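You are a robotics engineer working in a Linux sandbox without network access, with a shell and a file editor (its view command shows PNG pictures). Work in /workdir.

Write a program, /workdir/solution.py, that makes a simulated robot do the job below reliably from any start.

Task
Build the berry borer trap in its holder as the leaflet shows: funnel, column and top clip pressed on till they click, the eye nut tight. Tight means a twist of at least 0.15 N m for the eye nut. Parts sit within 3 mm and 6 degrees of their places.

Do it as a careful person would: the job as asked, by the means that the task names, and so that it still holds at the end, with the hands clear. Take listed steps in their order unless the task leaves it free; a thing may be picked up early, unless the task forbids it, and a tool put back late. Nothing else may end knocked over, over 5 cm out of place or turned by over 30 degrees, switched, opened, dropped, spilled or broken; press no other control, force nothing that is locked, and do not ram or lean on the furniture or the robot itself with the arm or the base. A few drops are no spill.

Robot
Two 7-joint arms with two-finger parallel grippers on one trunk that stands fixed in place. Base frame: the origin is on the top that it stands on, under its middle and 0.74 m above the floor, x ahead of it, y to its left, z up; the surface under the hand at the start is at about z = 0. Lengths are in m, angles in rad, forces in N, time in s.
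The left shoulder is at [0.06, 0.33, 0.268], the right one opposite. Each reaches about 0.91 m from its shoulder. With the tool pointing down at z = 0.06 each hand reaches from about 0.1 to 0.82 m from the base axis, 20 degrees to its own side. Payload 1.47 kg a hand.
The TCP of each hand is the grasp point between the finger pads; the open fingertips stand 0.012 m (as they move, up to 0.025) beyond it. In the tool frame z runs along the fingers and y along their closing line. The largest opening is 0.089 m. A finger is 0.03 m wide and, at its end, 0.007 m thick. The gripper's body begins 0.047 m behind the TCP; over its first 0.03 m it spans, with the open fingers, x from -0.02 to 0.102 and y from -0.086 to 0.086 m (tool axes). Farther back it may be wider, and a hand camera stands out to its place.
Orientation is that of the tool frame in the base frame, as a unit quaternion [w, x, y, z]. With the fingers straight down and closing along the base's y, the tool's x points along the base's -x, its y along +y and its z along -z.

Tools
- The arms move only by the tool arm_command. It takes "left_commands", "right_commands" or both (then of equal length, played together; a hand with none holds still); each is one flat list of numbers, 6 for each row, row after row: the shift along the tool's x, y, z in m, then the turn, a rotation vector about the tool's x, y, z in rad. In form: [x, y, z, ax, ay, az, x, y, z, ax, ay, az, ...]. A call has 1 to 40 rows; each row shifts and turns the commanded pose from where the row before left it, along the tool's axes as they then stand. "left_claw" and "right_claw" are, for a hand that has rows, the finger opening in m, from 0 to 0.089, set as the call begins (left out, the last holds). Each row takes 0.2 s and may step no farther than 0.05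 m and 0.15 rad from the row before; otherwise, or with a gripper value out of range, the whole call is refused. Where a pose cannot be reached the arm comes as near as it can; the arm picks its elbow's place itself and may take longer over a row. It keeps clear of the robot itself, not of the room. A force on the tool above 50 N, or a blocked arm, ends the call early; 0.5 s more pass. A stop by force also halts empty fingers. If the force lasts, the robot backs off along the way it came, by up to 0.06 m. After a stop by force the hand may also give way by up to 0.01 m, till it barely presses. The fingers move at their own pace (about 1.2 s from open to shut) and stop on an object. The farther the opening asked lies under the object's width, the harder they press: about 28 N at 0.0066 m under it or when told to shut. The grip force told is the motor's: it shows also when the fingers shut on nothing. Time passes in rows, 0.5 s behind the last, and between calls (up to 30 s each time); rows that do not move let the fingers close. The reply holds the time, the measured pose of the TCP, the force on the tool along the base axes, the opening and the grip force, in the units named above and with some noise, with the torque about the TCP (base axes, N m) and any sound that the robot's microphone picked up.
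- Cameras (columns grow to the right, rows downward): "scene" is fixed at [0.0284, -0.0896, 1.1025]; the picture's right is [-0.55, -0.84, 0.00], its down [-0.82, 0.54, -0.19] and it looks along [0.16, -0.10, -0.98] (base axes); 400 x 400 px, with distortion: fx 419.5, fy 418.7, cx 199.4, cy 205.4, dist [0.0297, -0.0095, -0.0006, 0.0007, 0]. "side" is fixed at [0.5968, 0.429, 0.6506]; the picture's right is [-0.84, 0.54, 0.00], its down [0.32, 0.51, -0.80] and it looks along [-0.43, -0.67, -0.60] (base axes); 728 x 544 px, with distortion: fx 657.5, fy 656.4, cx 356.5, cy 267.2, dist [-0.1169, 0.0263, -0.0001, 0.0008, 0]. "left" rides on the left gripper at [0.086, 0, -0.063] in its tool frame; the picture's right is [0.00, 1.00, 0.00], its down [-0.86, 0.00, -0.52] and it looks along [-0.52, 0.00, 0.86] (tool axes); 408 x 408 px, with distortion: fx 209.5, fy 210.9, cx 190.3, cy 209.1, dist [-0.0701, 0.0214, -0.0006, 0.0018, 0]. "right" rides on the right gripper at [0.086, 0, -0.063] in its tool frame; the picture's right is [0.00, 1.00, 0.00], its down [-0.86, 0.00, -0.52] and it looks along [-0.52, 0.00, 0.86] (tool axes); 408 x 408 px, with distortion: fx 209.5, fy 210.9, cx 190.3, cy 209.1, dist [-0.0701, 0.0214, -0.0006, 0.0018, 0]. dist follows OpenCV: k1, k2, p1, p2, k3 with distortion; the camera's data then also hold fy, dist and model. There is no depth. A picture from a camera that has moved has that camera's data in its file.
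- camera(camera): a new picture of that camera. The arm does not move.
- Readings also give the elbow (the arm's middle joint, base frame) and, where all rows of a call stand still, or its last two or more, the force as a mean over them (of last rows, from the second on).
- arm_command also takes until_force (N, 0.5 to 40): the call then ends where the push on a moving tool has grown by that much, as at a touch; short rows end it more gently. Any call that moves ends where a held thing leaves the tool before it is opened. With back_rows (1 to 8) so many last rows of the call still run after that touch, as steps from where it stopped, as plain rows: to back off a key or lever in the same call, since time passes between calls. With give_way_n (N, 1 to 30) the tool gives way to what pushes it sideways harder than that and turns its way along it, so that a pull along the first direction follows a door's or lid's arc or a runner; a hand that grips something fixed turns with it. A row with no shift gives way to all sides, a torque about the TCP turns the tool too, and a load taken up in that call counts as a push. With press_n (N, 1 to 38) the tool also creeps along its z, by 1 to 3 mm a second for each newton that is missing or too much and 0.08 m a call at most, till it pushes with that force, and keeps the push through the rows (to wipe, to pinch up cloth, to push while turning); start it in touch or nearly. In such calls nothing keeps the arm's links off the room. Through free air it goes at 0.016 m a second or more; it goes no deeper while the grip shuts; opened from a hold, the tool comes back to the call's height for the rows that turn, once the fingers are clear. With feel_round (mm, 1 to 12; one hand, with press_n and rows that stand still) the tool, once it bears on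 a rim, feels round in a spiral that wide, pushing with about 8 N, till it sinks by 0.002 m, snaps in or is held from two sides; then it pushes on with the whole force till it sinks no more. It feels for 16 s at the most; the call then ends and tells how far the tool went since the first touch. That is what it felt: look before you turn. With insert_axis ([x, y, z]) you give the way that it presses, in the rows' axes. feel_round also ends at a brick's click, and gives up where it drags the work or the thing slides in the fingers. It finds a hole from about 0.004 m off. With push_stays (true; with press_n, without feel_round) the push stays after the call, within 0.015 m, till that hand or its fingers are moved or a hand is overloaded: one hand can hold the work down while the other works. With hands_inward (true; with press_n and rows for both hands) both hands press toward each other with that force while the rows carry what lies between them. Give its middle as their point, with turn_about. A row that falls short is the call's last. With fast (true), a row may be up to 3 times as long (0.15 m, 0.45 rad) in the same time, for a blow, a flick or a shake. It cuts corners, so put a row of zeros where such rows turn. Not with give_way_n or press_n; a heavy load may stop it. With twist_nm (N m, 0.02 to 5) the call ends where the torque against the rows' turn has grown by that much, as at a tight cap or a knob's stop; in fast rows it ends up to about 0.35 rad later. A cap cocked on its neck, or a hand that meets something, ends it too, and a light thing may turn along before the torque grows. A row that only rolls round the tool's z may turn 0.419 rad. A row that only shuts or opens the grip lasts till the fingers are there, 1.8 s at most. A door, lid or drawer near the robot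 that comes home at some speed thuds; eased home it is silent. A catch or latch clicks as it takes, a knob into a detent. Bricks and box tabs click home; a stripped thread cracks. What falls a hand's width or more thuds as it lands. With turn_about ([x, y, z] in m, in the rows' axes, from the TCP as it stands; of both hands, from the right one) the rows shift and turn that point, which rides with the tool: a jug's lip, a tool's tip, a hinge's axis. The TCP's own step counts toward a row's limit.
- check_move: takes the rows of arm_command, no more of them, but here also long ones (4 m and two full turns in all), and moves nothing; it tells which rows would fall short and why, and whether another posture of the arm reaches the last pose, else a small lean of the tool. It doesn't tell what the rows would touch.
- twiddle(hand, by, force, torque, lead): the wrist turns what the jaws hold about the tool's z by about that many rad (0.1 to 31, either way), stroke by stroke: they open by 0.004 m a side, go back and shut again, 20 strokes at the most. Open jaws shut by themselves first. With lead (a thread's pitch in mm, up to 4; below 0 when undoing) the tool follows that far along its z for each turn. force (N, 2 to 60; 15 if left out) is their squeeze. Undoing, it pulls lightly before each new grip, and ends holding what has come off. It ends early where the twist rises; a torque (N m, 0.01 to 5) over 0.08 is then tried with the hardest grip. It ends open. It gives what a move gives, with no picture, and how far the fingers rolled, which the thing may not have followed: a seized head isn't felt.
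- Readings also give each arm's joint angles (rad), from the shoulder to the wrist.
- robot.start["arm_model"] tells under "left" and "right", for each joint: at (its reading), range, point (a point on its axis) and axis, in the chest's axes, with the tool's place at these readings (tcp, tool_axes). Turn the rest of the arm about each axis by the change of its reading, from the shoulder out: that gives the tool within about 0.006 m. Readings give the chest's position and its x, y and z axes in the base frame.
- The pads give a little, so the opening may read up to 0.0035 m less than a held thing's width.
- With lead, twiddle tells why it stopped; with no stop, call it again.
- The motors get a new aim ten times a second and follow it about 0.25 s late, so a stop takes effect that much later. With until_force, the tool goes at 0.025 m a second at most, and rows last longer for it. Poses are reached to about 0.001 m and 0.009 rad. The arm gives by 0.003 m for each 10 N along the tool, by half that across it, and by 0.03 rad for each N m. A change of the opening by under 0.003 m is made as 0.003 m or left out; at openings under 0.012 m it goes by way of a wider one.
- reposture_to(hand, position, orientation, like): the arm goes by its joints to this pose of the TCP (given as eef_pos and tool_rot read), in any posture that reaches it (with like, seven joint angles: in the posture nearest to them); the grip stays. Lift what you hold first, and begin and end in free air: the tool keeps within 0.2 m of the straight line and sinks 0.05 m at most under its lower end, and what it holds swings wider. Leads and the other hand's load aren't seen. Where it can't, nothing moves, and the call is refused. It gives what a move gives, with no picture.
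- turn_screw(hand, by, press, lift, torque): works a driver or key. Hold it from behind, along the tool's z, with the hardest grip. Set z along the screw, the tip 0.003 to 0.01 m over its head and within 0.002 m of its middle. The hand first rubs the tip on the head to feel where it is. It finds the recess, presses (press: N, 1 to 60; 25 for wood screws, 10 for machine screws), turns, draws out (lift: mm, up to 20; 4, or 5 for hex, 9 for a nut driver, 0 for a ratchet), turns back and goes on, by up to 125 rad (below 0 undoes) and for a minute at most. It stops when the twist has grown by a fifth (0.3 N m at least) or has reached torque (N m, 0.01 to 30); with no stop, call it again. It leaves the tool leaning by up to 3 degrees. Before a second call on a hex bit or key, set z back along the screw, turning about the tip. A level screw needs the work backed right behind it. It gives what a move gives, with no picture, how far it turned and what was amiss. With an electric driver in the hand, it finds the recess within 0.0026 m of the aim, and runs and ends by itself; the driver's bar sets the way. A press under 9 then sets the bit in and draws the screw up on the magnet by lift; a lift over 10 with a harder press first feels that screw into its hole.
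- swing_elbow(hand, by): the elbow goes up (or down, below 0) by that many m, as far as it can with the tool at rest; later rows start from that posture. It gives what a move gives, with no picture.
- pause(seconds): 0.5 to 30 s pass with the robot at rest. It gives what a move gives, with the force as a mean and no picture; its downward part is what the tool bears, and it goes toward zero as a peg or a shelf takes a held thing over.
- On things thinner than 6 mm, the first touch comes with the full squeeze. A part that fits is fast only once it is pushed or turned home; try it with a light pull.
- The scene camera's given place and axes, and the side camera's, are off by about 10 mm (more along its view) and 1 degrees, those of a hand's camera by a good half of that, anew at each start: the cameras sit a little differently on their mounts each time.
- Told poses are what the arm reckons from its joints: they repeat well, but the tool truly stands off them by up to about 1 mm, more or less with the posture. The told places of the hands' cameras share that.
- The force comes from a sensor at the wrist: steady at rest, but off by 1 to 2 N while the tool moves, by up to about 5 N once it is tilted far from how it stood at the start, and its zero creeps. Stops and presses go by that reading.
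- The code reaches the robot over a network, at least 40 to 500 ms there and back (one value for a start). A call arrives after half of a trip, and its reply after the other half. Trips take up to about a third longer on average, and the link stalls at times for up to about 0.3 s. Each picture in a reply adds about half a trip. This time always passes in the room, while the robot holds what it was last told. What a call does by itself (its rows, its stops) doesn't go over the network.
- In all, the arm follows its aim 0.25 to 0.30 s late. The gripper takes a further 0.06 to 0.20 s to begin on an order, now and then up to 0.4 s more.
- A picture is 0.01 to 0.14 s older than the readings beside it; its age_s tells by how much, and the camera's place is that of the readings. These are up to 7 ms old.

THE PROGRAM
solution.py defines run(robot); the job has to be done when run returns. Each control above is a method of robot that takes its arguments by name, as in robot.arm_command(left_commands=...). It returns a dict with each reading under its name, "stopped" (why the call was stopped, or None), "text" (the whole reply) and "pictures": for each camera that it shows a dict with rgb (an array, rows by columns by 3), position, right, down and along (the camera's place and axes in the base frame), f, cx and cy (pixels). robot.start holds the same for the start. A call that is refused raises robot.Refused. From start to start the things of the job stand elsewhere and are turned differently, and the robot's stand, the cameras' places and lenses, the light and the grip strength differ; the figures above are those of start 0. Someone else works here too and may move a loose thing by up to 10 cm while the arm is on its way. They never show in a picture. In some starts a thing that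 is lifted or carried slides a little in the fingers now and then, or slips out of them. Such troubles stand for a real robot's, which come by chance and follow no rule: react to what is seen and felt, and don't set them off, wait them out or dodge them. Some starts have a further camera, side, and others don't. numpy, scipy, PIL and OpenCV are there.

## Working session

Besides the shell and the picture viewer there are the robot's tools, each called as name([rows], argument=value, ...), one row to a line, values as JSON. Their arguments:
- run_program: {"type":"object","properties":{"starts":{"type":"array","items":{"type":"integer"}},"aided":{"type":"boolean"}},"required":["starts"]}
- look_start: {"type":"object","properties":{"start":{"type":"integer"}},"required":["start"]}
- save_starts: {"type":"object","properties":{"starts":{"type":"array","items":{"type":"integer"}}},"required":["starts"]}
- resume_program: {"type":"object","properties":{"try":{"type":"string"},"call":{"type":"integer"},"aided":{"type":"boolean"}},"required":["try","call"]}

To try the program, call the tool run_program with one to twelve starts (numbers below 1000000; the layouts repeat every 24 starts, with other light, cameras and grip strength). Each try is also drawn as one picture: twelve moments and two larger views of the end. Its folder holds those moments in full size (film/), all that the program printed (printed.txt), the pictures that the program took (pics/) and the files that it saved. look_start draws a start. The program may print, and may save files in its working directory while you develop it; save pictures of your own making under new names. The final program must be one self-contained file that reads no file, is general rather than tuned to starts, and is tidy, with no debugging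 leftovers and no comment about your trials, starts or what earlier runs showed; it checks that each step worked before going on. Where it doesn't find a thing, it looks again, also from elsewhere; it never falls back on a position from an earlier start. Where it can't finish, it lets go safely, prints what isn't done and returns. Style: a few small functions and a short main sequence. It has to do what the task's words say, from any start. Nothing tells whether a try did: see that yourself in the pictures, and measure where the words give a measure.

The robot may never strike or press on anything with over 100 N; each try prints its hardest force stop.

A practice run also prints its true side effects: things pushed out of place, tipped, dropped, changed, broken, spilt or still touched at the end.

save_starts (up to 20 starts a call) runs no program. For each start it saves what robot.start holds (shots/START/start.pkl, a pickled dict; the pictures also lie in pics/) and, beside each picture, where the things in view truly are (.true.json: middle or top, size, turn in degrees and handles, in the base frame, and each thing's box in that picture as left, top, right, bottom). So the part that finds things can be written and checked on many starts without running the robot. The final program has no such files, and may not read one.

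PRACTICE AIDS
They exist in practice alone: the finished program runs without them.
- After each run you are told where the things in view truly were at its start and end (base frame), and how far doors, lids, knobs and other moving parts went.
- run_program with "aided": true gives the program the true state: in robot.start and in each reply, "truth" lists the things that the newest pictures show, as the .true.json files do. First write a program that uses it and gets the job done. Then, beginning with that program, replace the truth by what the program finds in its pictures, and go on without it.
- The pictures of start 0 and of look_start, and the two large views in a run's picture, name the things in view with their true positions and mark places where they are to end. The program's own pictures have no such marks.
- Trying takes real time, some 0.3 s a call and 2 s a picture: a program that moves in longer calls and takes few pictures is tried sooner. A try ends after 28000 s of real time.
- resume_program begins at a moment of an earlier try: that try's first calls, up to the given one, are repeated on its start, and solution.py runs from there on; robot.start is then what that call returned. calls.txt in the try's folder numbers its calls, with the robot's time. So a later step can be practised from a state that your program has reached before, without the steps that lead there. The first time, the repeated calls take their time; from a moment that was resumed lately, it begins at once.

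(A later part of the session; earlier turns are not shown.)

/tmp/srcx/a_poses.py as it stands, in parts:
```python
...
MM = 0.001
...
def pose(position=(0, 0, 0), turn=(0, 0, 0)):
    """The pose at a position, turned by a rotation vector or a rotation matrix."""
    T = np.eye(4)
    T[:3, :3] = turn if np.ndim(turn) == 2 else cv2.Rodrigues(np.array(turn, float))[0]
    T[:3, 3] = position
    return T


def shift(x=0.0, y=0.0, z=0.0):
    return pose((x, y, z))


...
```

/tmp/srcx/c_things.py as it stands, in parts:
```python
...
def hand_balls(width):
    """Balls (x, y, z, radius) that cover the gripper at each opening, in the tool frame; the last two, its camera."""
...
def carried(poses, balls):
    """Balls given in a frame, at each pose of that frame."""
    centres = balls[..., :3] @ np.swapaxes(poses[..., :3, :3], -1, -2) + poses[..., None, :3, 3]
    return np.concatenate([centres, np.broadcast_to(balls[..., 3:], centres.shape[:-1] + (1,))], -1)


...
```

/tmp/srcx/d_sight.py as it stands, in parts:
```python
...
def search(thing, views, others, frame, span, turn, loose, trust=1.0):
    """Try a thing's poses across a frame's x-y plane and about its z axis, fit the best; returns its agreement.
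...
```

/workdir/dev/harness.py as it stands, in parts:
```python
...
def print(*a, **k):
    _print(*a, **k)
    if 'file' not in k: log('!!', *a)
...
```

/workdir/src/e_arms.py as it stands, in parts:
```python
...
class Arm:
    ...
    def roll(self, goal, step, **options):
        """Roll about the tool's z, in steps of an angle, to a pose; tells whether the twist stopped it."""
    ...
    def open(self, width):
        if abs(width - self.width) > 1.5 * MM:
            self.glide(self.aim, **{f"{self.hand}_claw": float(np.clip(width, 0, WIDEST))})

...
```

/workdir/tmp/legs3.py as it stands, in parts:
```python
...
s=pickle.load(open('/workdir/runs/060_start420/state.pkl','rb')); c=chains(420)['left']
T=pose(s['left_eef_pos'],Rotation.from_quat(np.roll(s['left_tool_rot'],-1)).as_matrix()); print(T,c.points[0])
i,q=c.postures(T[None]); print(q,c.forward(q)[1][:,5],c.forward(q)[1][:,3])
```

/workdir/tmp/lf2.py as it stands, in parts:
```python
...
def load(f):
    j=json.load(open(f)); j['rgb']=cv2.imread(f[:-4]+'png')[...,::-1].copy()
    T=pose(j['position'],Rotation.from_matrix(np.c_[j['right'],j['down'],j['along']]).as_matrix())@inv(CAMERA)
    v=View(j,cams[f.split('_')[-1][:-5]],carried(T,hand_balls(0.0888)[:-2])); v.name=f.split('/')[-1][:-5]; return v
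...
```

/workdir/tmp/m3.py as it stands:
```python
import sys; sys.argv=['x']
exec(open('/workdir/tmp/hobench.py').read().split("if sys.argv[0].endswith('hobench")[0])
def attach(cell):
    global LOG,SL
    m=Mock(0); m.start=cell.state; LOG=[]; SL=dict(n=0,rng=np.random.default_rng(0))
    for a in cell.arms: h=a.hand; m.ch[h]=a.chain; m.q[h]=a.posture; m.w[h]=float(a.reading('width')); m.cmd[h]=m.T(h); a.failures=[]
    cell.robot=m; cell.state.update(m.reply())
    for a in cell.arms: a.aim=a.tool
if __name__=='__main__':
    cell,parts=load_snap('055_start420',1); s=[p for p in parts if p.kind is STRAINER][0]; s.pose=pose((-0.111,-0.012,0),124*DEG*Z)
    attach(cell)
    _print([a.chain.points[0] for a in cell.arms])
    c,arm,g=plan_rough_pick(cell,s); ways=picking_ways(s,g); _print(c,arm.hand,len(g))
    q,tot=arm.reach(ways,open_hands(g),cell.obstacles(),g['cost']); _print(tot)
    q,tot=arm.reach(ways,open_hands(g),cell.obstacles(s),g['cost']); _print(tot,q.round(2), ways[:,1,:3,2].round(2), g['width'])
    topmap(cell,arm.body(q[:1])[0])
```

```bash
cd /workdir/runs/068_start427; sed -n 160,176p trace.txt | cut -c1-260; sed -n 210,240p trace.txt | cut -c1-260; ls pics | head -100 | tr '\n' ' '; sed -n 138,150p calls.txt | cut -c1-400; cat /workdir/tmp/mont.py; cat /workdir/dev/harness.py
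```

```text
132 repost L pick>go  t281 p[216.5, -159.6, 213.8] w49.6 F[2.4, -0.4, 2.7] 
133 repost L pick>go  t283 p[419.3, -141.1, 305.9] w49.6 F[2.4, -0.6, 0.5] 
134 repost L pick>go  t286 p[486.9, -109.7, 102.1] w49.6 F[-0.3, 0.0, -0.2] 
135 camera L pick>look  
   CASE 14 again column: True ratings [0.45] moved [0.1, -0.2, 0.0] turned [-0.0, -0.0, 0.0] cpu 0.4
136 arm_co L pick>grasp>grasp>move {'rows': '1:[0.2, 0.3, 14.0][0.0, 0.0, 0.0]'} t288 p[487.4, -110.2, 89.0] w49.6 F[-0.1, 0.2, 0.2] 
137 arm_co L pick>grasp>grasp>touch {'until_force': 6, 'rows': '12:[0.1, -0.1, 56.3][0.0, 0.0, 0.0]'} t291 p[487.5, -110.0, 31.6] w49.6 F[0.1, 0.0, 0.0] 
138 arm_co L pick>grasp>grasp>open {'left_claw': 0.0} t293 p[487.5, -110.1, 32.0] w36.0 F[-0.1, 0.0, 0.0] 
139 arm_co L pick {'rows': '4:[-0.0, 0.0, -80.1][0.0, 0.1, 0.1]'} t294 p[487.0, -109.9, 110.9] w36.0 F[-0.1, 0.1, -0.4] 
140 repost L present>hand_over>go  t298 p[475.9, -80.4, 235.8] w36.0 F[3.4, -0.6, 0.6] 
141 repost R present>hand_over>go  t301 p[482.5, -163.9, 250.6] w0.0 F[-0.6, -0.2, -0.1] 
142 arm_co R present>hand_over>open {'right_claw': 0.05} t302 p[483.1, -164.0, 250.5] w49.9 F[-0.7, -0.2, -0.1] 
143 camera R present>hand_over>look  
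144 camera L present>hand_over>look  
   CASE 15 load column: True ratings [0.47] moved [-0.0, -0.1, 0.0] turned [-0.3, -0.1, 0.4] cpu 0.3
145 arm_co R present>hand_over>grasp>grasp>move {'rows': '1:[0.2, 0.6, 13.7][0.3, -0.1, -0.3]'} t304 p[482.9, -151.3, 247.2] w49.9 F[-0.7, 0.0, -0.2] 
146 arm_co R present>hand_over>grasp>grasp>touch {'until_force': 6, 'rows': '12:[0.0, -0.0, 56.1][0.0, -0.1, 0.1]'} t307 p[485.4, -117.2, 237.3] w49.9 F[-0.5, -1.0, 0.1] stopped in row 10 (right hand): the force on the tool changed by as much as was asked (han
173 camera R present>hand_over>look  
174 camera L present>hand_over>look  
   CASE 19 load column: True ratings [0.45] moved [0.4, 0.9, 0.1] turned [-0.2, -0.0, -0.0] cpu 0.4
175 arm_co R present>hand_over>grasp>grasp>move {'rows': '1:[-0.8, 0.3, 14.6][0.1, 0.1, 0.1]'} t350 p[255.9, -108.2, 240.2] w49.9 F[-0.2, -0.3, 0.0] 
176 arm_co R present>hand_over>grasp>grasp>touch {'until_force': 6, 'rows': '12:[-0.1, 0.1, 56.0][0.1, -0.0, 0.1]'} t353 p[253.0, -81.8, 217.7] w50.5 F[0.0, -1.7, 1.7] stopped in row 10 (right hand): the force on the tool changed by as much as was asked (hand 
177 arm_co R present>hand_over>grasp>grasp {'rows': '2:[-0.0, 0.1, -48.9][0.3, 0.2, 0.1]'} t354 p[257.1, -118.2, 249.3] w49.9 F[-0.2, -0.1, -0.1] 
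!! the right hand got no hold of the column
178 repost L present>hand_over>go  t357 p[240.5, -11.0, 204.9] w36.0 F[3.1, -0.7, 1.1] 
179 repost L present>hand_over>go  t359 p[317.0, -20.3, 258.5] w36.0 F[3.5, -1.5, 0.3] 
180 repost R present>hand_over>go  t360 p[346.5, -165.9, 307.1] w49.9 F[-0.4, -0.1, -0.4] 
181 repost R present>hand_over>go  t362 p[350.1, -90.8, 296.9] w49.9 F[-0.3, -0.2, 0.0] 
182 camera R present>hand_over>look  
183 camera L present>hand_over>look  
   CASE 20 load column: True ratings [0.43] moved [-0.3, 0.1, -0.2] turned [0.1, -0.1, -0.0] cpu 0.4
184 arm_co R present>hand_over>grasp>grasp>move {'rows': '1:[0.3, 0.0, 14.4][-0.1, -0.0, 0.1]'} t364 p[345.6, -79.1, 288.9] w49.9 F[-0.3, -0.2, -0.1] 
185 arm_co R present>hand_over>grasp>grasp>touch {'until_force': 6, 'rows': '12:[-0.1, -0.2, 56.0][0.0, -0.0, 0.0]'} t368 p[331.4, -34.4, 258.1] w49.9 F[-0.3, -0.4, -0.1] 
186 arm_co R present>hand_over>grasp>grasp>open {'right_claw': 0.0} t370 p[332.0, -34.2, 258.1] w36.0 F[-0.3, -2.3, -0.1] 
187 arm_co L present>hand_over>release>open {'left_claw': 0.05} t371 p[316.6, -20.1, 258.6] w49.9 F[3.3, -1.2, 0.7] 
188 arm_co L present>hand_over>release>move {'rows': '3:[0.0, 0.0, -50.0][0.0, 0.0, 0.0]'} t373 p[275.7, -14.0, 286.9] w49.9 F[3.3, -0.9, 0.7] 
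189 repost L present>go_to_any>make_room>retire>go  t374 p[217.3, -6.0, 326.4] w49.9 F[3.5, -1.0, 0.8] 
190 repost L present>go_to_any>make_room>retire>go  t376 p[349.5, 252.9, 350.4] w49.9 F[0.0, 0.0, 0.0] 
191 repost R present>go  t378 p[324.5, -114.7, 294.3] w36.0 F[0.1, -0.2, 0.1] 
192 repost R present>go  t380 p[335.4, -160.4, 242.0] w36.0 F[0.5, -0.3, 0.2] 
193 arm_co L present>watch>open {'left_claw': 0.089} t381 p[349.5, 252.5, 349.9] w88.7 F[0.1, 0.0, 0.0] 
194 repost L present>watch>look_at>go  t384 p[361.9, -96.1, 226.9] w88.7 F[-0.5, 0.7, 2.7] 
195 camera L present>watch>look_at>look  
196 camera R present>look  
   CASE 21 load column: True ratings [0.49] moved [-0.3, 0.6, 0.8] turned [0.1, -0.7, -0.4] cpu 0.4
197 arm_co R present>touch {'until_force': 4, 'rows': '7:[0.7, 0.2, 30.5][0.0, 0.5, -0.3]'} t387 p[336.1, -161.1, 211.2] w36.0 F[0.4, -0.4, 0.0] 
198 camera L present>look  
199 repost L present>watch>look_at>go  t392 p[227.5, -27.7, 201.4] w88.7 F[2.8, -1.0, 3.4] 
000_left.json 000_left.png 000_right.json 000_right.png 000_scene.json 000_scene.png 000_side.json 000_side.png 005_left.json 005_left.png 009_right.json 009_right.png 011_left.json 011_left.png 014_right.json 014_right.png 017_left.json 017_left.png 019_right.json 019_right.png 022_left.json 022_left.png 025_right.json 025_right.png 029_left.json 029_left.png 031_left.json 031_left.png 035_right.json 035_right.png 038_right.json 038_right.png 043_left.json 043_left.png 046_right.json 046_right.png 048_left.json 048_left.png 054_right.json 054_right.png 056_right.json 056_right.png 059_right.json 059_right.png 063_right.json 063_right.png 073_left.json 073_left.png 074_right.json 074_right.png 076_left.json 076_left.png 082_left.json 082_left.png 083_right.json 083_right.png 089_left.json 089_left.png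 090_right.json 090_right.png 096_left.json 096_left.png 106_right.json 106_right.png 107_left.json 107_left.png 109_right.json 109_right.png 111_right.json 111_right.png 112_left.json 112_left.png 120_left.json 120_left.png 121_right.json 121_right.png 127_right.json 127_right.png 137_left.json 137_left.png 138_right.json 138_right.png 140_left.json 140_left.png 144_left.json 144_left.png 145_right.json 145_right.png 165_left.json 165_left.png 174_right.json 174_right.png 175_left.json 175_left.png 181_right.json 181_right.png 182_left.json 182_left.png 190_right.json 190_right.png 138 292.6 s arm_command
139 294.1 s arm_command
140 298.1 s reposture_to
141 300.7 s reposture_to
142 302.5 s arm_command
143 302.6 s camera
144 302.9 s camera
145 304.3 s arm_command
146 307.1 s arm_command
147 308.2 s arm_command
148 311.6 s reposture_to
149 313.1 s reposture_to
150 313.3 s camera
import sys,cv2,numpy as np,glob
d=sys.argv[1]; ims=[]
for n in sys.argv[2:]:
    f=glob.glob(f'{d}/pics/{int(n):03d}_*.png')[0]; im=cv2.imread(f); cv2.putText(im,f.split('/')[-1][:-4],(4,16),0,0.55,(0,255,255),2); ims.append(im)
while len(ims)%4: ims.append(ims[0]*0)
cv2.imwrite('/tmp/a.png',np.vstack([np.hstack(ims[i:i+4]) for i in range(0,len(ims),4)]))


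# ================================================================ dev harness (not in the final program)
import json, pickle, time, os, sys, traceback, glob
np.set_printoptions(precision=4, suppress=True, linewidth=200)
KIND_OF = {v.name: v for v in list(globals().values()) if isinstance(v, Kind)}
DEV = dict(resume=None, stop=None, n=0, parts=[], cases=0, after=None, t0=time.process_time())
_trace = None
def log(*a):
    global _trace
    if _trace is None: _trace = open('trace.txt', 'w')
    print(*a, file=_trace, flush=True)
def stack_names():
    return '>'.join(f.name for f in traceback.extract_stack()[:-2] if f.name in globals() or f.name in dir(Arm) + dir(Cell))
class Tap:
    def __init__(s, robot): s.robot, s.start, s.Refused = robot, robot.start, robot.Refused
    def __getattr__(s, name):
        f = getattr(s.robot, name)
        def g(**k):
            who = stack_names().split('mount>')[-1].split('survey>')[-1].replace('>go_to_any>travel','>go').replace('>glide','').replace('persist>', '').replace('set_part>', '').replace('>go_by_joints', '').replace('>run_joints', '').replace('>_dev_steer', '').replace('>call', '').replace('>steer', '').replace('>find_way>go_by_joints', '')
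            hand = k.get('hand') or k.get('camera') or ('left' if 'left_commands' in k else 'right')
            opts = {a: (np.round(b, 4).tolist() if not isinstance(b, str) else b) for a, b in k.items() if a not in ('hand', 'camera', 'position', 'orientation', 'like') and 'commands' not in a}
            rows = np.reshape(k.get(hand + '_commands', []), (-1, 6))
            if len(rows) > 1 or rows.any(): opts['rows'] = f"{len(rows)}:{(rows.sum(0)[:3] * 1000).round(1).tolist()}{(rows.sum(0)[3:] / DEG).round(1).tolist()}"
            cpu = time.process_time() - DEV.get('cpu', 0); last = DEV.get('last', s.start)
            leg = dict(hand=hand, left=last['left_joint angles'], right=last['right_joint angles'], like=k.get('like'), w=(last['left_width'], last['right_width']))
            try: r = f(**k)
            except s.robot.Refused as e:
                if name == 'reposture_to': print(json.dumps(dict(leg, refused=str(e))), file=open('legs.txt', 'a'))
                log('   REFUSED', name, hand, who, str(e)[:160]); raise
            finally: DEV['cpu'] = time.process_time()
            if name == 'reposture_to': print(json.dumps(dict(leg, dt=r['clock'] - last['clock'] - min(cpu, 30), got=r[hand + '_joint angles'])), file=open('legs.txt', 'a'))
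            if name != 'camera': DEV['last'] = r
            DEV['n'] += 1
            extra = ''
            if name != 'camera':
                extra = f"t{r['clock']:.0f} p{(np.array(r[hand + '_eef_pos']) * 1000).round(1).tolist()} w{r[hand + '_width'] * 1000:.1f} F{r[hand + '_force']}" + (f" T{r[hand + '_wrist_torque']}" if 'twist_nm' in k or name == 'twiddle' else '')
                notes = [l for l in r['text'].splitlines() if not l.startswith(('left_', 'right_', 'chest', 'clock', 'truth')) and 'joints allow' not in l]
                extra += ' ' + ' | '.join(notes).replace("the force on the tool changed by as much as was asked; the commanded pose now lies on the row's line, as far along as the tool got",'FORCE')[:260]
            log(DEV['n'], name[:6], hand[0].upper(), who, opts or '', extra)
            return r
        return g
_view_init = View.__init__
def _init(self, picture, mount, robot_balls):
    _view_init(self, picture, mount, robot_balls)
    self.raw = dict({k: v for k, v in picture.items() if k != 'rgb'}, png=cv2.imencode('.png', picture['rgb'])[1], balls=robot_balls, n=DEV['n'])
View.__init__ = _init
def snapshot(cell, extra=()):
    every = list({id(t): t for t in cell.things + cell.room + cell.trap + DEV['parts'] + list(extra)}.values())
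    ix = lambda ts: [every.index(t) for t in ts]
    return dict(every=[(t.name, t.pose.copy()) for t in every], things=ix(cell.things), room=ix(cell.room), trap=ix(cell.trap), parts=ix(DEV['parts']), extra=ix(extra),
                slots=cell.slots, state={k: v for k, v in cell.state.items() if k != 'pictures'}, n=DEV['n'],
                arms=[dict(mount=a.camera.found.copy(), bench=a.camera.bench_colour, load=every.index(a.load) if a.load else None, hold=a.hold, aim=a.aim, failures=list(a.failures)) for a in cell.arms])
def restore(cell, s):
    every = [Thing(KIND_OF[n], T.copy()) for n, T in s['every']]
    cell.things, cell.room, cell.trap, DEV['parts'], extra = ([every[i] for i in s[k]] for k in ('things', 'room', 'trap', 'parts', 'extra'))
    cell.slots = s['slots']
    for a, d in zip(cell.arms, s['arms']):
        a.camera.found, a.load, a.hold, a.aim, a.failures = d['mount'].copy(), None if d['load'] is None else every[d['load']], d['hold'], d['aim'], d['failures']
        a.camera.bench_colour = d.get('bench', np.array([4.7, 0.1, 0.17]))
    return extra
def pack(cell, views): return [dict(v.raw, arm=[a.camera for a in cell.arms].index(v.camera), drift=v.drift.found.copy()) for v in views]
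def case(kind, cell, part, views, call, **more):
    d = dict(kind=kind, before=snapshot(cell, [part]), views=pack(cell, views), who=stack_names(), **more)
    before, t = part.pose.copy(), time.process_time()
    DEV['ratings'] = []
    result = call()
    d.update(after=snapshot(cell, [part]), result=result, drifts=[v.drift.found.copy() for v in views], ratings=DEV['ratings'])
    DEV['cases'] += 1
    pickle.dump(d, open(f"case{DEV['cases']:03d}.pkl", 'wb'))
    D = inv(before) @ part.pose
    log(f"   CASE {DEV['cases']} {kind} {part.name}: {result} ratings {np.round(DEV['ratings'], 2).tolist()} moved {((part.middle - apply(before, part.kind.shape.middle)) * 1000).round(1).tolist()} turned {(turn_of(D) / DEG).round(1).tolist()} cpu {time.process_time() - t:.1f}")
    return result
_search = search
def search(*a, **k):
    r = _search(*a, **k); DEV.setdefault('ratings', []).append(r); return r
_see_again, _see_load, _is_seated, _survey, _mount, _run, _find = Cell.see_again, Cell.see_load, is_seated, Cell.survey, mount, run, Cell.find
Cell.see_again = lambda cell, part, views: case('again', cell, part, views, lambda: _see_again(cell, part, views))
Cell.see_load = lambda cell, arm, views: case('load', cell, arm.load, views, lambda: _see_load(cell, arm, views))
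def is_seated(cell, step, part, views): return case('seated', cell, part, views, lambda: _is_seated(cell, step, part, views), step=DEV['step'])
_seek, _best_sighting = Cell.seek, best_sighting
def _dev_find(cell, kind, views):
    DEV['ratings'] = []; DEV['views'] = views; DEV['cell'] = cell
    thing = _find(cell, kind, views)
    log(f"   FOUND {thing.name} at {(thing.middle * 1000).round().tolist()} lean {lean_of(thing.pose) / DEG:.0f} best {max(DEV['ratings'], default=0):.2f} of {len(DEV['ratings'])}")
    return thing
Cell.find = _dev_find
def best_sighting(kind, places, spots, views, others):
    t, cell = time.process_time(), DEV['cell']
    rating, thing = _best_sighting(kind, places, spots, views, others)
    if thing:
        DEV['cases'] += 1; s = snapshot(cell, [thing]); views = views[:3] + views[3:][-9:]
        pickle.dump(dict(kind='find', before=s, after=s, views=pack(cell, views), drifts=[v.drift.found.copy() for v in views], places=places, spots=spots, result=None, ratings=[rating], who=''), open(f"case{DEV['cases']:03d}.pkl", 'wb'))
        log(f"   CASE {DEV['cases']} SIGHT {kind.name} {rating:.2f} at {(thing.middle * 1000).round().tolist()} lean {lean_of(thing.pose) / DEG:.0f} spots {len(spots)} cpu {time.process_time() - t:.0f}")
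    return rating, thing
_steer, _grasp = Arm.steer, grasp
def grasp(arm, part, grip):
    _grasp(arm, part, grip)
    if DEV.get('drop') and id(part) not in DEV.setdefault('dropped', set()):
        DEV['dropped'].add(id(part)); rng = DEV.setdefault('rng', np.random.default_rng(int(1e6 * abs(part.middle[0])) + DEV.get('seed', 0)))
        DEV['fuse'] = rng.choice([1, 1, 2, 2, 2, 3, 3, 4]) if rng.random() < DEV['drop'].get(part.name, DEV['drop'].get('*', 0)) else 0
def _dev_steer(arm, goal, control, **k):
    r = _steer(arm, goal, control, **k)
    if DEV.get('fuse') and arm.load and not arm.other.load:
        DEV['fuse'] -= 1
        if not DEV['fuse']:
            print(f"DROP {arm.load.name} from {(arm.load.middle * 1000).round().tolist()}")
            arm.open(arm.reading('width') + 0.012); arm.glide(arm.aim @ shift(z=-0.02)); arm.open(0)
    return r
Arm.steer = _dev_steer
def _dev_survey(cell, kinds):
    if DEV['resume']:
        restore(cell, DEV['snap']); DEV['parts'].sort(key=lambda p: cell.trap.index(p) if p in cell.trap else 99)
    else:
        DEV['parts'] = _survey(cell, kinds)
        pickle.dump(dict(kind='survey', before=snapshot(cell, cell.trap), after=snapshot(cell, cell.trap), views=pack(cell, DEV['views']), drifts=[v.drift.found.copy() for v in DEV['views']], result=None, ratings=[], who=''), open('case000.pkl', 'wb'))
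        log('   MOUNTS', [(a.camera.found * a.camera.spread * [1e3, 1e3, 1e3, 57, 57, 57]).round(1).tolist() for a in cell.arms])
    return DEV['parts']
Cell.survey = _dev_survey
class Halt(BaseException): pass
ALL_STEPS = list(STEPS)
def mount(cell, step, part):
    i = DEV['step'] = ALL_STEPS.index(step)
    if DEV['resume'] and i < DEV['resume'][1]: return
    DEV['cell'] = cell
    pickle.dump(snapshot(cell), open(f'snap{i:02d}.pkl', 'wb'))
    log(f"== STEP {i} {step.kind.name} after call {DEV['n']} clock {cell.state['clock']:.0f} cpu {time.process_time() - DEV['t0']:.0f}")
    if DEV['stop'] == i:
        if DEV['after']: DEV['after'](cell, step, part)
        raise Halt
    return _mount(cell, step, part)
_print = print
def print(*a, **k):
    _print(*a, **k)
    if 'file' not in k: log('!!', *a)
def run(robot):
    tap = Tap(robot)
    if DEV['resume']:
        folder, i, *end = DEV['resume']
        DEV['snap'] = pickle.load(open(glob.glob(f'/workdir/runs/{folder}*/snap' + ('end' if end else f'{i:02d}') + '.pkl')[0], 'rb'))
        tap.start = dict(DEV['snap']['state'], **robot.start); DEV['n'] = DEV['snap']['n']; DEV['step'] = i
        if i: globals()['clear_holder'] = lambda *a: None
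    try: _run(tap)
    except Halt: pass
    except Exception:
        log(traceback.format_exc()); raise
    finally:
        log(f"== END calls {DEV['n']} cpu {time.process_time() - DEV['t0']:.0f}")
        if 'cell' in DEV: pickle.dump(snapshot(DEV['cell']), open('snapend.pkl', 'wb'))
```

```bash
cd /workdir; grep -n "camera" runs/068_start427/trace.txt | awk -F: '{print $2}' | awk '{print NR, $1}' | sed -n 34,42p; ls runs/068_start427/pics/*.png | sed -n 38,48p; python3 tmp/mont.py runs/068_start427 174 175 181 182; sed -n 1,30p tmp/m15.py; ls tmp | tr '\n' ' '
```

```text
34 97
35 102
36 111
37 112
38 114
39 117
40 118
41 135
42 143
runs/068_start427/pics/121_right.png
runs/068_start427/pics/127_right.png
runs/068_start427/pics/137_left.png
runs/068_start427/pics/138_right.png
runs/068_start427/pics/140_left.png
runs/068_start427/pics/144_left.png
runs/068_start427/pics/145_right.png
runs/068_start427/pics/165_left.png
runs/068_start427/pics/174_right.png
runs/068_start427/pics/175_left.png
runs/068_start427/pics/181_right.png
# parts all round the mast's foot
import sys; A=sys.argv[1:]; sys.argv=['x']
exec(open('/workdir/tmp/fuzz.py').read())
def persist(cell, part, work, seats=()):
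    for _ in range(4):
        try:
            if part not in cell.things: cell.seek(part)
            return work()
        except Trouble as trouble: print(trouble)
    raise Trouble('x')
def mast_case(seed):
    global CELL
    rng=np.random.default_rng(seed); i=[1,11,8,9,3,0][seed%6]
    cell,parts=load_snap(['055_start420','055_start416'][seed//6%2],i); part=next(p for p in parts if p.kind is STEPS[i].kind)
    pts=np.insert(part.kind.shape.edges[0],3,0,1)
    while True:
        a=rng.uniform(1.3,2*PI-1.3); r=rng.uniform(0.06,0.14); part.pose=pose((r*np.cos(a),r*np.sin(a),0),rng.uniform(0,7)*Z)@part.kind.rests[0]
        if seed==0: part.pose=pose((-0.111,-0.012,0),124*DEG*Z)
        if room_among(carried(part.pose,pts),cell.obstacles(part)[1:])>-0.002: break
    attach(cell); CELL=cell; SL.update(ref=0,limit=0.03); return cell,STEPS[i],part
for seed in eval(A[0]):
    cell,step,part=mast_case(seed); t=time.time(); info=f'{seed} {part.name} {part.middle[:2].round(2)}'
    try: mount(cell,step,part)
    except Trouble as e: LOG.append('FAILED')
    _print(info,f'{time.time()-t:.0f}s',brief().replace(part.name+' ',''),flush=True)
a.png alt.py b.png b0.pkl base.py base2.py bundle.py c.png col.py cs.py dropbench.py e.py e1.py e20.py ed.py ev.sh exp_head.py fc.py fuzz.py h2.py hobench.py hold.py j1.py j2.py j3.py leaf.py leafset.py legs2.py legs3.py legs4.py legs5.py legs6.py legs7.py legs8.py lf.py lf2.py lf3.py lf4.py lg.py lg2.py lg3.py light.py m.py m1.py m10.py m11.py m12.py m13.py m14.py m15.py m16.py m2.py m3.py m4.py m5.py m6.py m7.py m8.py m9.py mockall.sh mont.py mvbench.py o1.py o2.py o3.py pan.py pano.py pano141.py post.py probe_head.py probe_legs.py probe_legs2.py r120.py r120b.py r136.py redo.py scene_a.png scene_b.png sheet.py sn.py sum.sh sv.py t.py t1.py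 t2.py t3.py t4.py t5.py t6.py t7.py t8.py tr.sh truth0.pkl x_cock.py x_corner.py 
```

View /tmp/a.png

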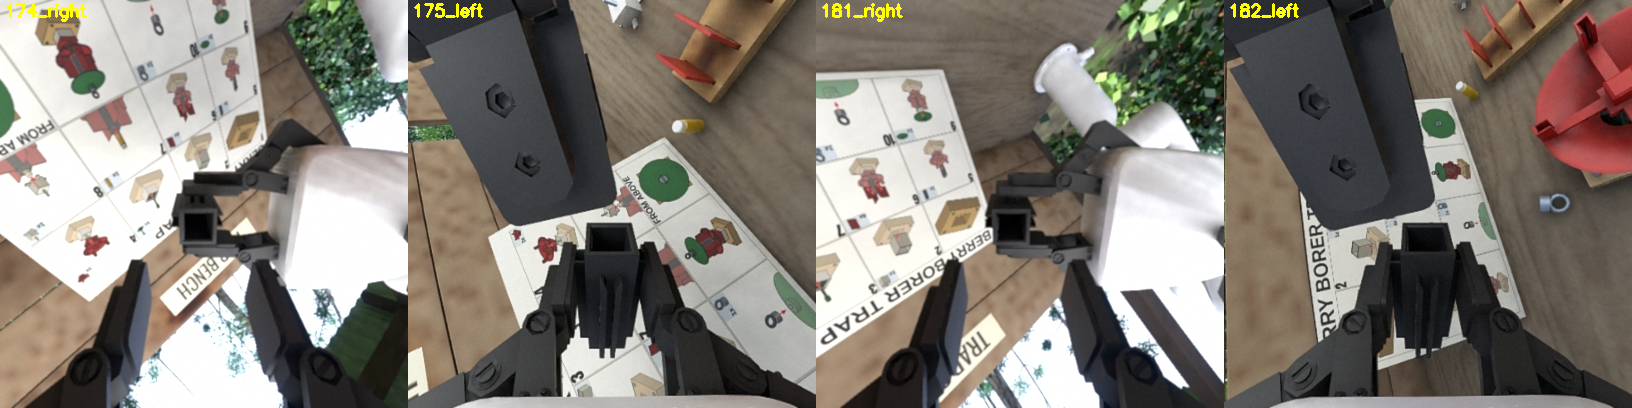

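```bash
cd /workdir; export OMP_NUM_THREADS=1 OPENBLAS_NUM_THREADS=1; cat tmp/fuzz.py | head -70; cat tmp/hobench.py; cat tmp/t1.py
```

```text
# whole job on the refusing mock, in made-up layouts
import sys; FARG=sys.argv[1:]; sys.argv=['x']
exec(open('/workdir/tmp/mvbench.py').read())
def layout(seed):
    global CELL
    rng=np.random.default_rng(seed); name=NAMES[seed%len(NAMES)]; cell,parts=load_snap(name,0)
    parts=sorted(parts,key=lambda p:[s.kind for s in STEPS].index(p.kind)); loose=[p for p in parts if p.kind is not VANE]
    bases=np.vstack([a.chain.base for a in cell.arms]); holder=cell.trap[0]
    def room(t,T,obst):
        b=carried(T,np.insert(t.kind.shape.edges[0],3,0,1)[::2]); c=np.array([[*T[:2,3],0.01,0]])
        return min([room_among(b,[o],0.2)+o.kind.berth for o in obst]+[room_between(b,bases)-0.03]+[np.linalg.norm((apply(T,t.kind.shape.middle)-o.middle)[:2])-0.075 for o in obst if o.kind is not MAST])
    placed=[t for t in cell.things if t not in loose and t is not holder]
    for _ in range(30):
        c=holder.middle*[1,1,0]; T=pose(c+rng.normal(size=3)*[0.04,0.04,0],rng.normal()*0.15*Z)@pose(-c)@holder.pose
        if room(holder,T,placed)>0.025 and T[0,3]>0.235 and cdist(T[None,:3,3],bases[:,:3]).min()>0.225: holder.pose=T; break
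    placed.append(holder); spots=[p.middle*[1,1,0] for p in loose]
    for p in sorted(loose,key=lambda p:-p.kind.shape.radius):
        while True:
            T=pose(spots[rng.integers(8)]+rng.normal(size=3)*[0.03,0.03,0],rng.uniform(0,7)*Z)@p.kind.rests[0]
            if room(p,T,placed)>0.02: break
        p.pose=T; placed.append(p)
    attach(cell); CELL=cell; SL.update(ref=0,limit=[0.025,0.033,0.04][seed%3],n=seed%4,rng=rng)
    things=cell.things; cell.things=things[:2]
    for a in cell.arms: a.retire()
    cell.things=things
    return cell,parts,name
def brief(): return ' '.join(k+(f'x{n}' if n>1 else '') for k,g in itertools.groupby(LOG) for n in [len(list(g))])[-330:]
if FARG:
  for seed in eval(FARG[0]):
    cell,parts,name=layout(seed); t=time.time()
    try:
        clear_holder(cell,parts)
        for i,(step,part) in enumerate(zip(STEPS,parts)): LOG.append(f'{i}:'); mount(cell,step,part)
    except Trouble as e: LOG.append(f'FAILED {len(cell.trap)-1}')
    stand_clear(cell); clear=min(room_among(a.body(),cell.things[1:]) for a in cell.arms)
    if clear<0.03: LOG.append(f'[NEAR {clear:.3f}]')
    bad=sum('[' in l and 'open' not in l for l in LOG)>2 or 'FAILED' in ' '.join(LOG) or 'NEAR' in LOG[-1]
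    _print('BAD' if bad else 'ok',seed,f"L{int(name.split('start')[1])%24} {cell.trap[0].middle[:2].round(2)} {time.time()-t:.0f}s ref {SL['ref']}",brief(),flush=True)
# mock mount of dropped parts with slips
exec(open('/workdir/tmp/dropbench.py').read().split("if __name__")[0])
exec(open('/workdir/dev/mock.py').read().split("class View")[0])
class View:
    def __init__(s,T,mount,balls): s.pose=T; s.eye=T[:3,3]
Cell.see_again=lambda *a:True
def is_seated(*a): return True
def see_load(cell,arm,views):
    if SL['n']>0 and SL['rng'].random()<0.7:
        SL['n']-=1; r=SL['rng']; c=shift(z=tip_depth(arm.reading('width'))-0.005)
        arm.hold=c@shift(r.normal()*0.003,0,abs(r.normal())*0.002)@spin(Y,r.normal()*0.3)@inv(c)@arm.hold; arm.load.pose=arm.tool@arm.hold; LOG.append('slip')
    return True
Cell.see_load=see_load
def seek(cell,t,places=()):
    t.pose=pose(t.middle*[1,1,0])@spin(Z,SL['rng'].uniform(0,7))@t.kind.rests[SL['rng'].integers(len(t.kind.rests))]; cell.things.append(t)
Cell.seek=seek
_grasp,_pd=grasp,put_down
def grasp(arm,part,grip):
    arm.cell.robot.next_width=grip['width']; _grasp(arm,part,grip); arm.cell.robot.next_width=0; LOG.append(arm.hand[0].upper())
def put_down(cell,arm):
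    p=arm.load; _pd(cell,arm); LOG.append('down')
    if min(abs(lean_of(p.pose)-lean_of(r)) for r in p.kind.rests)>0.05: cell.things.remove(p); seek(cell,p)
_print=print
def print(*a,**k): LOG.append('['+str(a[0]).replace('the ','')+']')
def setup(seed):
    global LOG,SL
    cell,step,part,near=scene(seed); m=Mock(0); m.start=cell.state; LOG=[]; SL=dict(n=seed%3,rng=np.random.default_rng(seed))
    for a in cell.arms: h=a.hand; m.ch[h]=a.chain; m.q[h]=a.posture; m.w[h]=float(a.reading('width')); m.cmd[h]=m.T(h)
    cell.robot=m; cell.state.update(m.reply())
    for a in cell.arms: a.aim=a.tool
    return cell,step,part,near
if sys.argv[0].endswith('hobench.py'):
  for seed in eval(sys.argv[1]):
    cell,step,part,near=setup(seed); t=time.time(); info=f"{seed} {part.name} {lean_of(part.pose)/DEG:.0f}"
    try: mount(cell,step,part)
    except Trouble as e: LOG.append('FAILED')
    if any('[' in l and 'open' not in l for l in LOG) or time.time()-t>60: _print(info,f'{time.time()-t:.0f}s',' '.join(LOG).replace(part.name+' ',''),flush=True)
exec(open('/workdir/tmp/base2.py').read()); exec(open('/workdir/dev/mock.py').read())
_pp=plan_pick
def plan_pick(cell,step,part):
    r=_pp(cell,step,part)
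    if sys._getframe(1).f_code.co_name=='clear_holder': LOG.append(f"<{part.name[-4:]} {r[0]:.1f}>")
    return r
if __name__=='__main__':
  for n in sys.argv[1:]: mock_run(int(n))
```

```bash
cd /workdir; export OMP_NUM_THREADS=1 OPENBLAS_NUM_THREADS=1; cat tmp/base2.py; cat tmp/mvbench.py | head -60
```

```text
import sys,glob,json,os,pickle,time
for f in sorted(glob.glob(os.environ.get('SRC','/workdir/src')+'/[a-y]_*.py')): exec(compile(open(f).read(),f,'exec'))
np.set_printoptions(precision=4,suppress=True,linewidth=170)
KINDS=[v for v in list(globals().values()) if isinstance(v,Kind)]
def runlog(n,name='log.pkl'): return pickle.load(open(glob.glob(f'/workdir/runs/{n}*/{name}')[0],'rb'))
exec(open('/workdir/dev/truth.py').read())
def overlay(v,things,others=None,scale=2,crop=None,rot=True,label=''):
    im=cv2.resize((255*(np.clip(v.image[:,:,::-1],0,255)/255.)**0.8).astype(np.uint8),None,fx=scale,fy=scale,interpolation=cv2.INTER_CUBIC)
    for t in things:
        for u in v.outline(t,things if others is None else others)[1]: cv2.circle(im,tuple(int(round(8*((x+0.5)*scale-0.5))) for x in u),6,(255,255,0),-1,shift=3)
    if crop is not None:
        c=v.project(np.array(crop[0])[None])[0][0]; r=crop[1]; im=cv2.getRectSubPix(im,(int(2*r*scale),)*2,tuple(map(float,(c+0.5)*scale)))
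    if rot and v.pose[2,1]>0: im=im[::-1,::-1]
    im=im.copy(); cv2.putText(im,str(label),(3,14),0,0.45,(0,255,255),1); return im
def montage(ims,cols,out='/tmp/a.png'):
    H=max(i.shape[0] for i in ims); W=max(i.shape[1] for i in ims)
    ims=[cv2.copyMakeBorder(i,0,H-i.shape[0],0,W-i.shape[1],0) for i in ims]
    while len(ims)%cols: ims.append(np.zeros_like(ims[0]))
    cv2.imwrite(out,np.vstack([np.hstack(ims[i:i+cols]) for i in range(0,len(ims),cols)]))
# mock mount of parts that someone moved; the mock refuses close postures
import sys; ARG=sys.argv[1:]
exec(open('/workdir/tmp/m3.py').read().split("if __name__")[0])
BY={}
for f in sorted(glob.glob('/workdir/runs/0[3-5]*/snap11.pkl')): r=f.split('/')[-2]; BY[int(r.split('start')[1])%24]=r
BY={**{int(r.split('start')[1])%24:r for r in RUNS},**BY}; NAMES=[BY[k] for k in sorted(BY)]
def too_close(arm,q,w):
    b=arm.body(q[None],hand_balls(w)); o=arm.other; mast=[Thing(MAST0,np.eye(4))]; fixed=np.vstack([o.chain.base,[*o.chain.points[1],0.11]])
    return min(room_between(b[:,:11],o.body(tool_balls=hand_balls(o.width)))[0],room_between(b,o.body(tool_balls=NO_BALLS))[0],room_between(b[:,:11],fixed)[0])<SL['limit'] or room_among(b[:,4:8],mast)[0]<SL['limit']-0.025
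MAST0=MAST
_rep=Mock.reposture_to
def rep(s,hand,position,orientation,like):
    if too_close(CELL.arms[hand=='right'],np.array(like),s.w[hand]): SL['ref']+=1; raise Refused('no way')
    return _rep(s,hand,position,orientation,like)
Mock.reposture_to=rep
_g2=grasp
def grasp(arm,part,grip):
    goal=part.pose@grip['tool']
    if too_close(arm,arm.chain.solve(goal[None],arm.posture[None])[0][0],arm.width): arm.failures.append(goal); raise Trouble('short')
    _g2(arm,part,grip)
def scene(seed):
    rng=np.random.default_rng(seed); i=[0,1,2,3,8,9,10,11][seed%8]
    while True:
        name=NAMES[rng.integers(len(NAMES))]; cell,parts=load_snap(name,i); step=STEPS[i]
        part=next(p for p in parts if p.kind is step.kind and p not in cell.trap)
        obst=cell.obstacles(part)[1:]; bases=np.vstack([a.chain.base for a in cell.arms]); pts=np.insert(part.kind.shape.edges[0],3,0,1)[::3]
        for _ in range(5):
            a=rng.uniform(0,7); c=part.middle*[1,1,0]; T=pose(c+rng.uniform(0.04,0.1)*np.array([np.cos(a),np.sin(a),0]),rng.uniform(-.5,.5)*Z)@pose(-c)@part.pose
            b=carried(T,pts); near=min([(room_among(b,[o],0.2)+o.kind.berth,o.name) for o in obst]+[(room_between(b,bases),'base')])
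            if near[0]<0.003: continue
            COUNT[0]+=1
            if near[0]<(0.05 if near[1] in('base','camera mast','leaflet') else 0.012): part.pose=T; return cell,step,part,near,name
COUNT=[0]
def prepare(seed):
    global CELL
    cell,step,part,near,name=scene(seed); attach(cell); CELL=cell; SL.update(ref=0,limit=[0.025,0.033,0.04][seed%3])
    return cell,step,part,near,name
if ARG:
  for seed in eval(ARG[0]):
    cell,step,part,near,name=prepare(seed); t=time.time(); info=f"{seed} L{int(name.split('start')[1])%24} {part.name} {part.middle[:2].round(2)} {near[1]} {near[0]*1000:.0f}"
    try: mount(cell,step,part)
    except Trouble as e: LOG.append('FAILED')
    if sum('[' in l for l in LOG)>1 or 'FAILED' in LOG or time.time()-t>60: _print(info,f"{time.time()-t:.0f}s ref {SL['ref']}",' '.join(f'{k}x{len(list(g))}'.replace('x1 ','') for k,g in itertools.groupby(LOG)).replace(part.name+' ','').replace('x1 ',' '),flush=True)
  _print('sampled',COUNT)
```

```bash
cd /workdir; export OMP_NUM_THREADS=1 OPENBLAS_NUM_THREADS=1; cat > tmp/ho1.py <<'EOF'
# model room along the taker's way in, for all hand-overs of traced runs
exec(open('/workdir/tmp/base2.py').read())
import re
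def T_of(s,h): return pose(s[h+'_eef_pos'],Rotation.from_quat(np.roll(s[h+'_tool_rot'],-1)).as_matrix())
for tr in sorted(glob.glob('/workdir/runs/0[4-6]*/trace.txt')):
    L=open(tr).read().splitlines()
    for i,l in enumerate(L):
        if 'hand_over>grasp' in l and '>touch' in l:
            c=next(x for x in L[i::-1] if 'CASE' in x); n=int(c.split()[1])
            try: d=pickle.load(open(tr.replace('trace.txt',f'case{n:03d}.pkl'),'rb'))
            except Exception as e: continue
            s=d['after']['state']; th='right' if ' R ' in l[:16] else 'left'; gh='left' if th=='right' else 'right'
            mv=np.array(eval(re.search(r"\d+:(\[[^\]]*\])",L[i-1]).group(1)))*MM
            Tt=T_of(s,th)@pose(mv); Tg=T_of(s,gh); gb=carried(Tg,hand_balls(s[gh+'_width'])); out=[]
            for z in np.arange(0,57,7)*MM:
                tb=carried(Tt@shift(z=z),hand_balls(s[th+'_width'])); D=cdist(tb[:,:3],gb[:,:3])-tb[:,3:]-gb[:,3]
                out.append(f'{D.min()*1000:.0f}')
            print(tr.split('/')[-2],c.split()[3][:6],'STOP' if 'stopped' in l else 'ok  ',' '.join(out),l.split('asked')[-1][:30] if 'stopped' in l else '')
EOF
timeout 200 python3 tmp/ho1.py
```

```text
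041_start142 eye ok   61 54 47 41 34 27 21 15 8 
041_start146 vane: ok   35 29 23 18 13 10 10 10 10 
041_start146 eye ok   46 40 33 27 21 16 11 9 7 
041_start147 column ok   46 43 41 40 39 35 28 22 16 
041_start147 eye ok   55 49 42 35 28 22 16 10 5 
041_start212 eye ok   60 53 47 40 33 27 20 14 7 
041_start217 column ok   40 34 28 22 16 11 6 3 3 
041_start217 eye ok   60 53 46 39 32 25 19 13 7 
041_start224 eye ok   44 38 32 26 20 16 13 12 5 
041_start254 column ok   77 71 64 58 52 46 40 34 28 
041_start254 eye ok   53 47 40 34 28 23 19 15 11 
041_start268 eye ok   40 36 32 28 25 21 14 8 2 
041_start276 eye ok   46 40 34 28 22 17 14 12 10 
041_start282 eye ok   54 48 41 35 30 24 19 15 11 
041_start290 eye ok   60 53 46 40 33 26 20 14 8 
041_start302 column ok   77 71 65 58 52 46 40 35 29 
041_start302 eye ok   55 48 42 35 28 22 16 11 7 
042_start152 eye ok   53 46 39 32 25 18 12 5 -0 
042_start153 eye ok   56 49 42 35 29 22 16 11 5 
042_start154 column ok   36 30 24 18 13 9 6 5 4 
042_start154 eye ok   55 49 42 35 29 22 16 11 7 
042_start155 eye ok   59 52 45 38 31 25 18 12 6 
042_start157 eye ok   59 52 45 39 32 25 19 12 7 
042_start158 column ok   78 71 65 58 52 46 40 34 29 
042_start158 eye ok   48 41 35 30 24 20 16 14 10 
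042_start159 eye ok   38 34 30 26 23 20 18 11 4 
042_start161 column ok   67 61 55 49 44 38 33 29 25 
042_start161 vane: ok   72 65 58 51 44 37 30 23 17 
042_start161 eye ok   60 53 46 39 33 26 20 14 7 
042_start162 eye ok   59 53 46 39 32 26 19 13 6 
042_start163 vane: ok   51 47 40 34 28 21 15 10 6 
042_start163 eye ok   55 48 41 34 27 20 13 7 1 
042_start164 eye ok   59 52 46 39 32 25 19 13 7 
042_start170 eye ok   60 53 46 39 33 26 19 13 7 
055_start416 eye ok   49 42 35 29 23 17 12 9 8 
055_start418 column ok   31 25 19 13 9 6 5 5 4 
055_start420 eye ok   55 48 41 34 27 21 15 9 3 
068_start420 eye ok   59 52 45 38 31 25 18 12 6 
068_start424 column ok   77 71 64 58 52 46 40 35 29 
068_start424 eye ok   59 52 45 38 31 24 18 11 5 
068_start425 column ok   78 71 65 58 52 46 40 34 28 
068_start425 eye ok   60 53 46 39 32 26 19 13 7 
068_start426 eye ok   56 49 43 36 29 23 17 11 5 
068_start427 column STOP 14 10 7 5 4 1 1 1 1  (hand on the other arm); the 
068_start427 column STOP 12 8 5 3 2 1 2 2 1  (hand on the other arm); the 
068_start427 column STOP 12 9 6 4 3 2 2 2 2  (hand on the other arm); the 
068_start427 column STOP 13 9 6 4 4 2 2 2 2  (hand on the other arm); the 
068_start427 column STOP 13 9 6 4 3 2 2 2 1  (hand on the other arm); the 
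068_start427 column ok   6 2 -1 -3 -3 -2 -0 3 2 
068_start427 eye ok   54 47 40 33 26 19 13 6 1 
068_start427 eye ok   43 37 30 24 19 15 12 12 9 
068_start428 eye ok   55 48 41 35 28 22 15 10 5 
068_start429 eye ok   60 53 46 39 32 26 19 13 8 
068_start430 eye ok   60 53 46 40 33 26 20 14 7 
068_start431 eye ok   60 53 46 39 33 26 20 14 7 
068_start432 column ok   34 28 21 16 10 6 3 3 3 
068_start432 eye ok   58 51 45 38 31 24 18 12 6 
068_start433 column ok   39 34 28 22 16 11 6 3 3 
068_start433 eye ok   59 53 46 39 32 26 19 12 6 
068_start434 eye ok   62 55 48 41 35 28 21 15 9 
```

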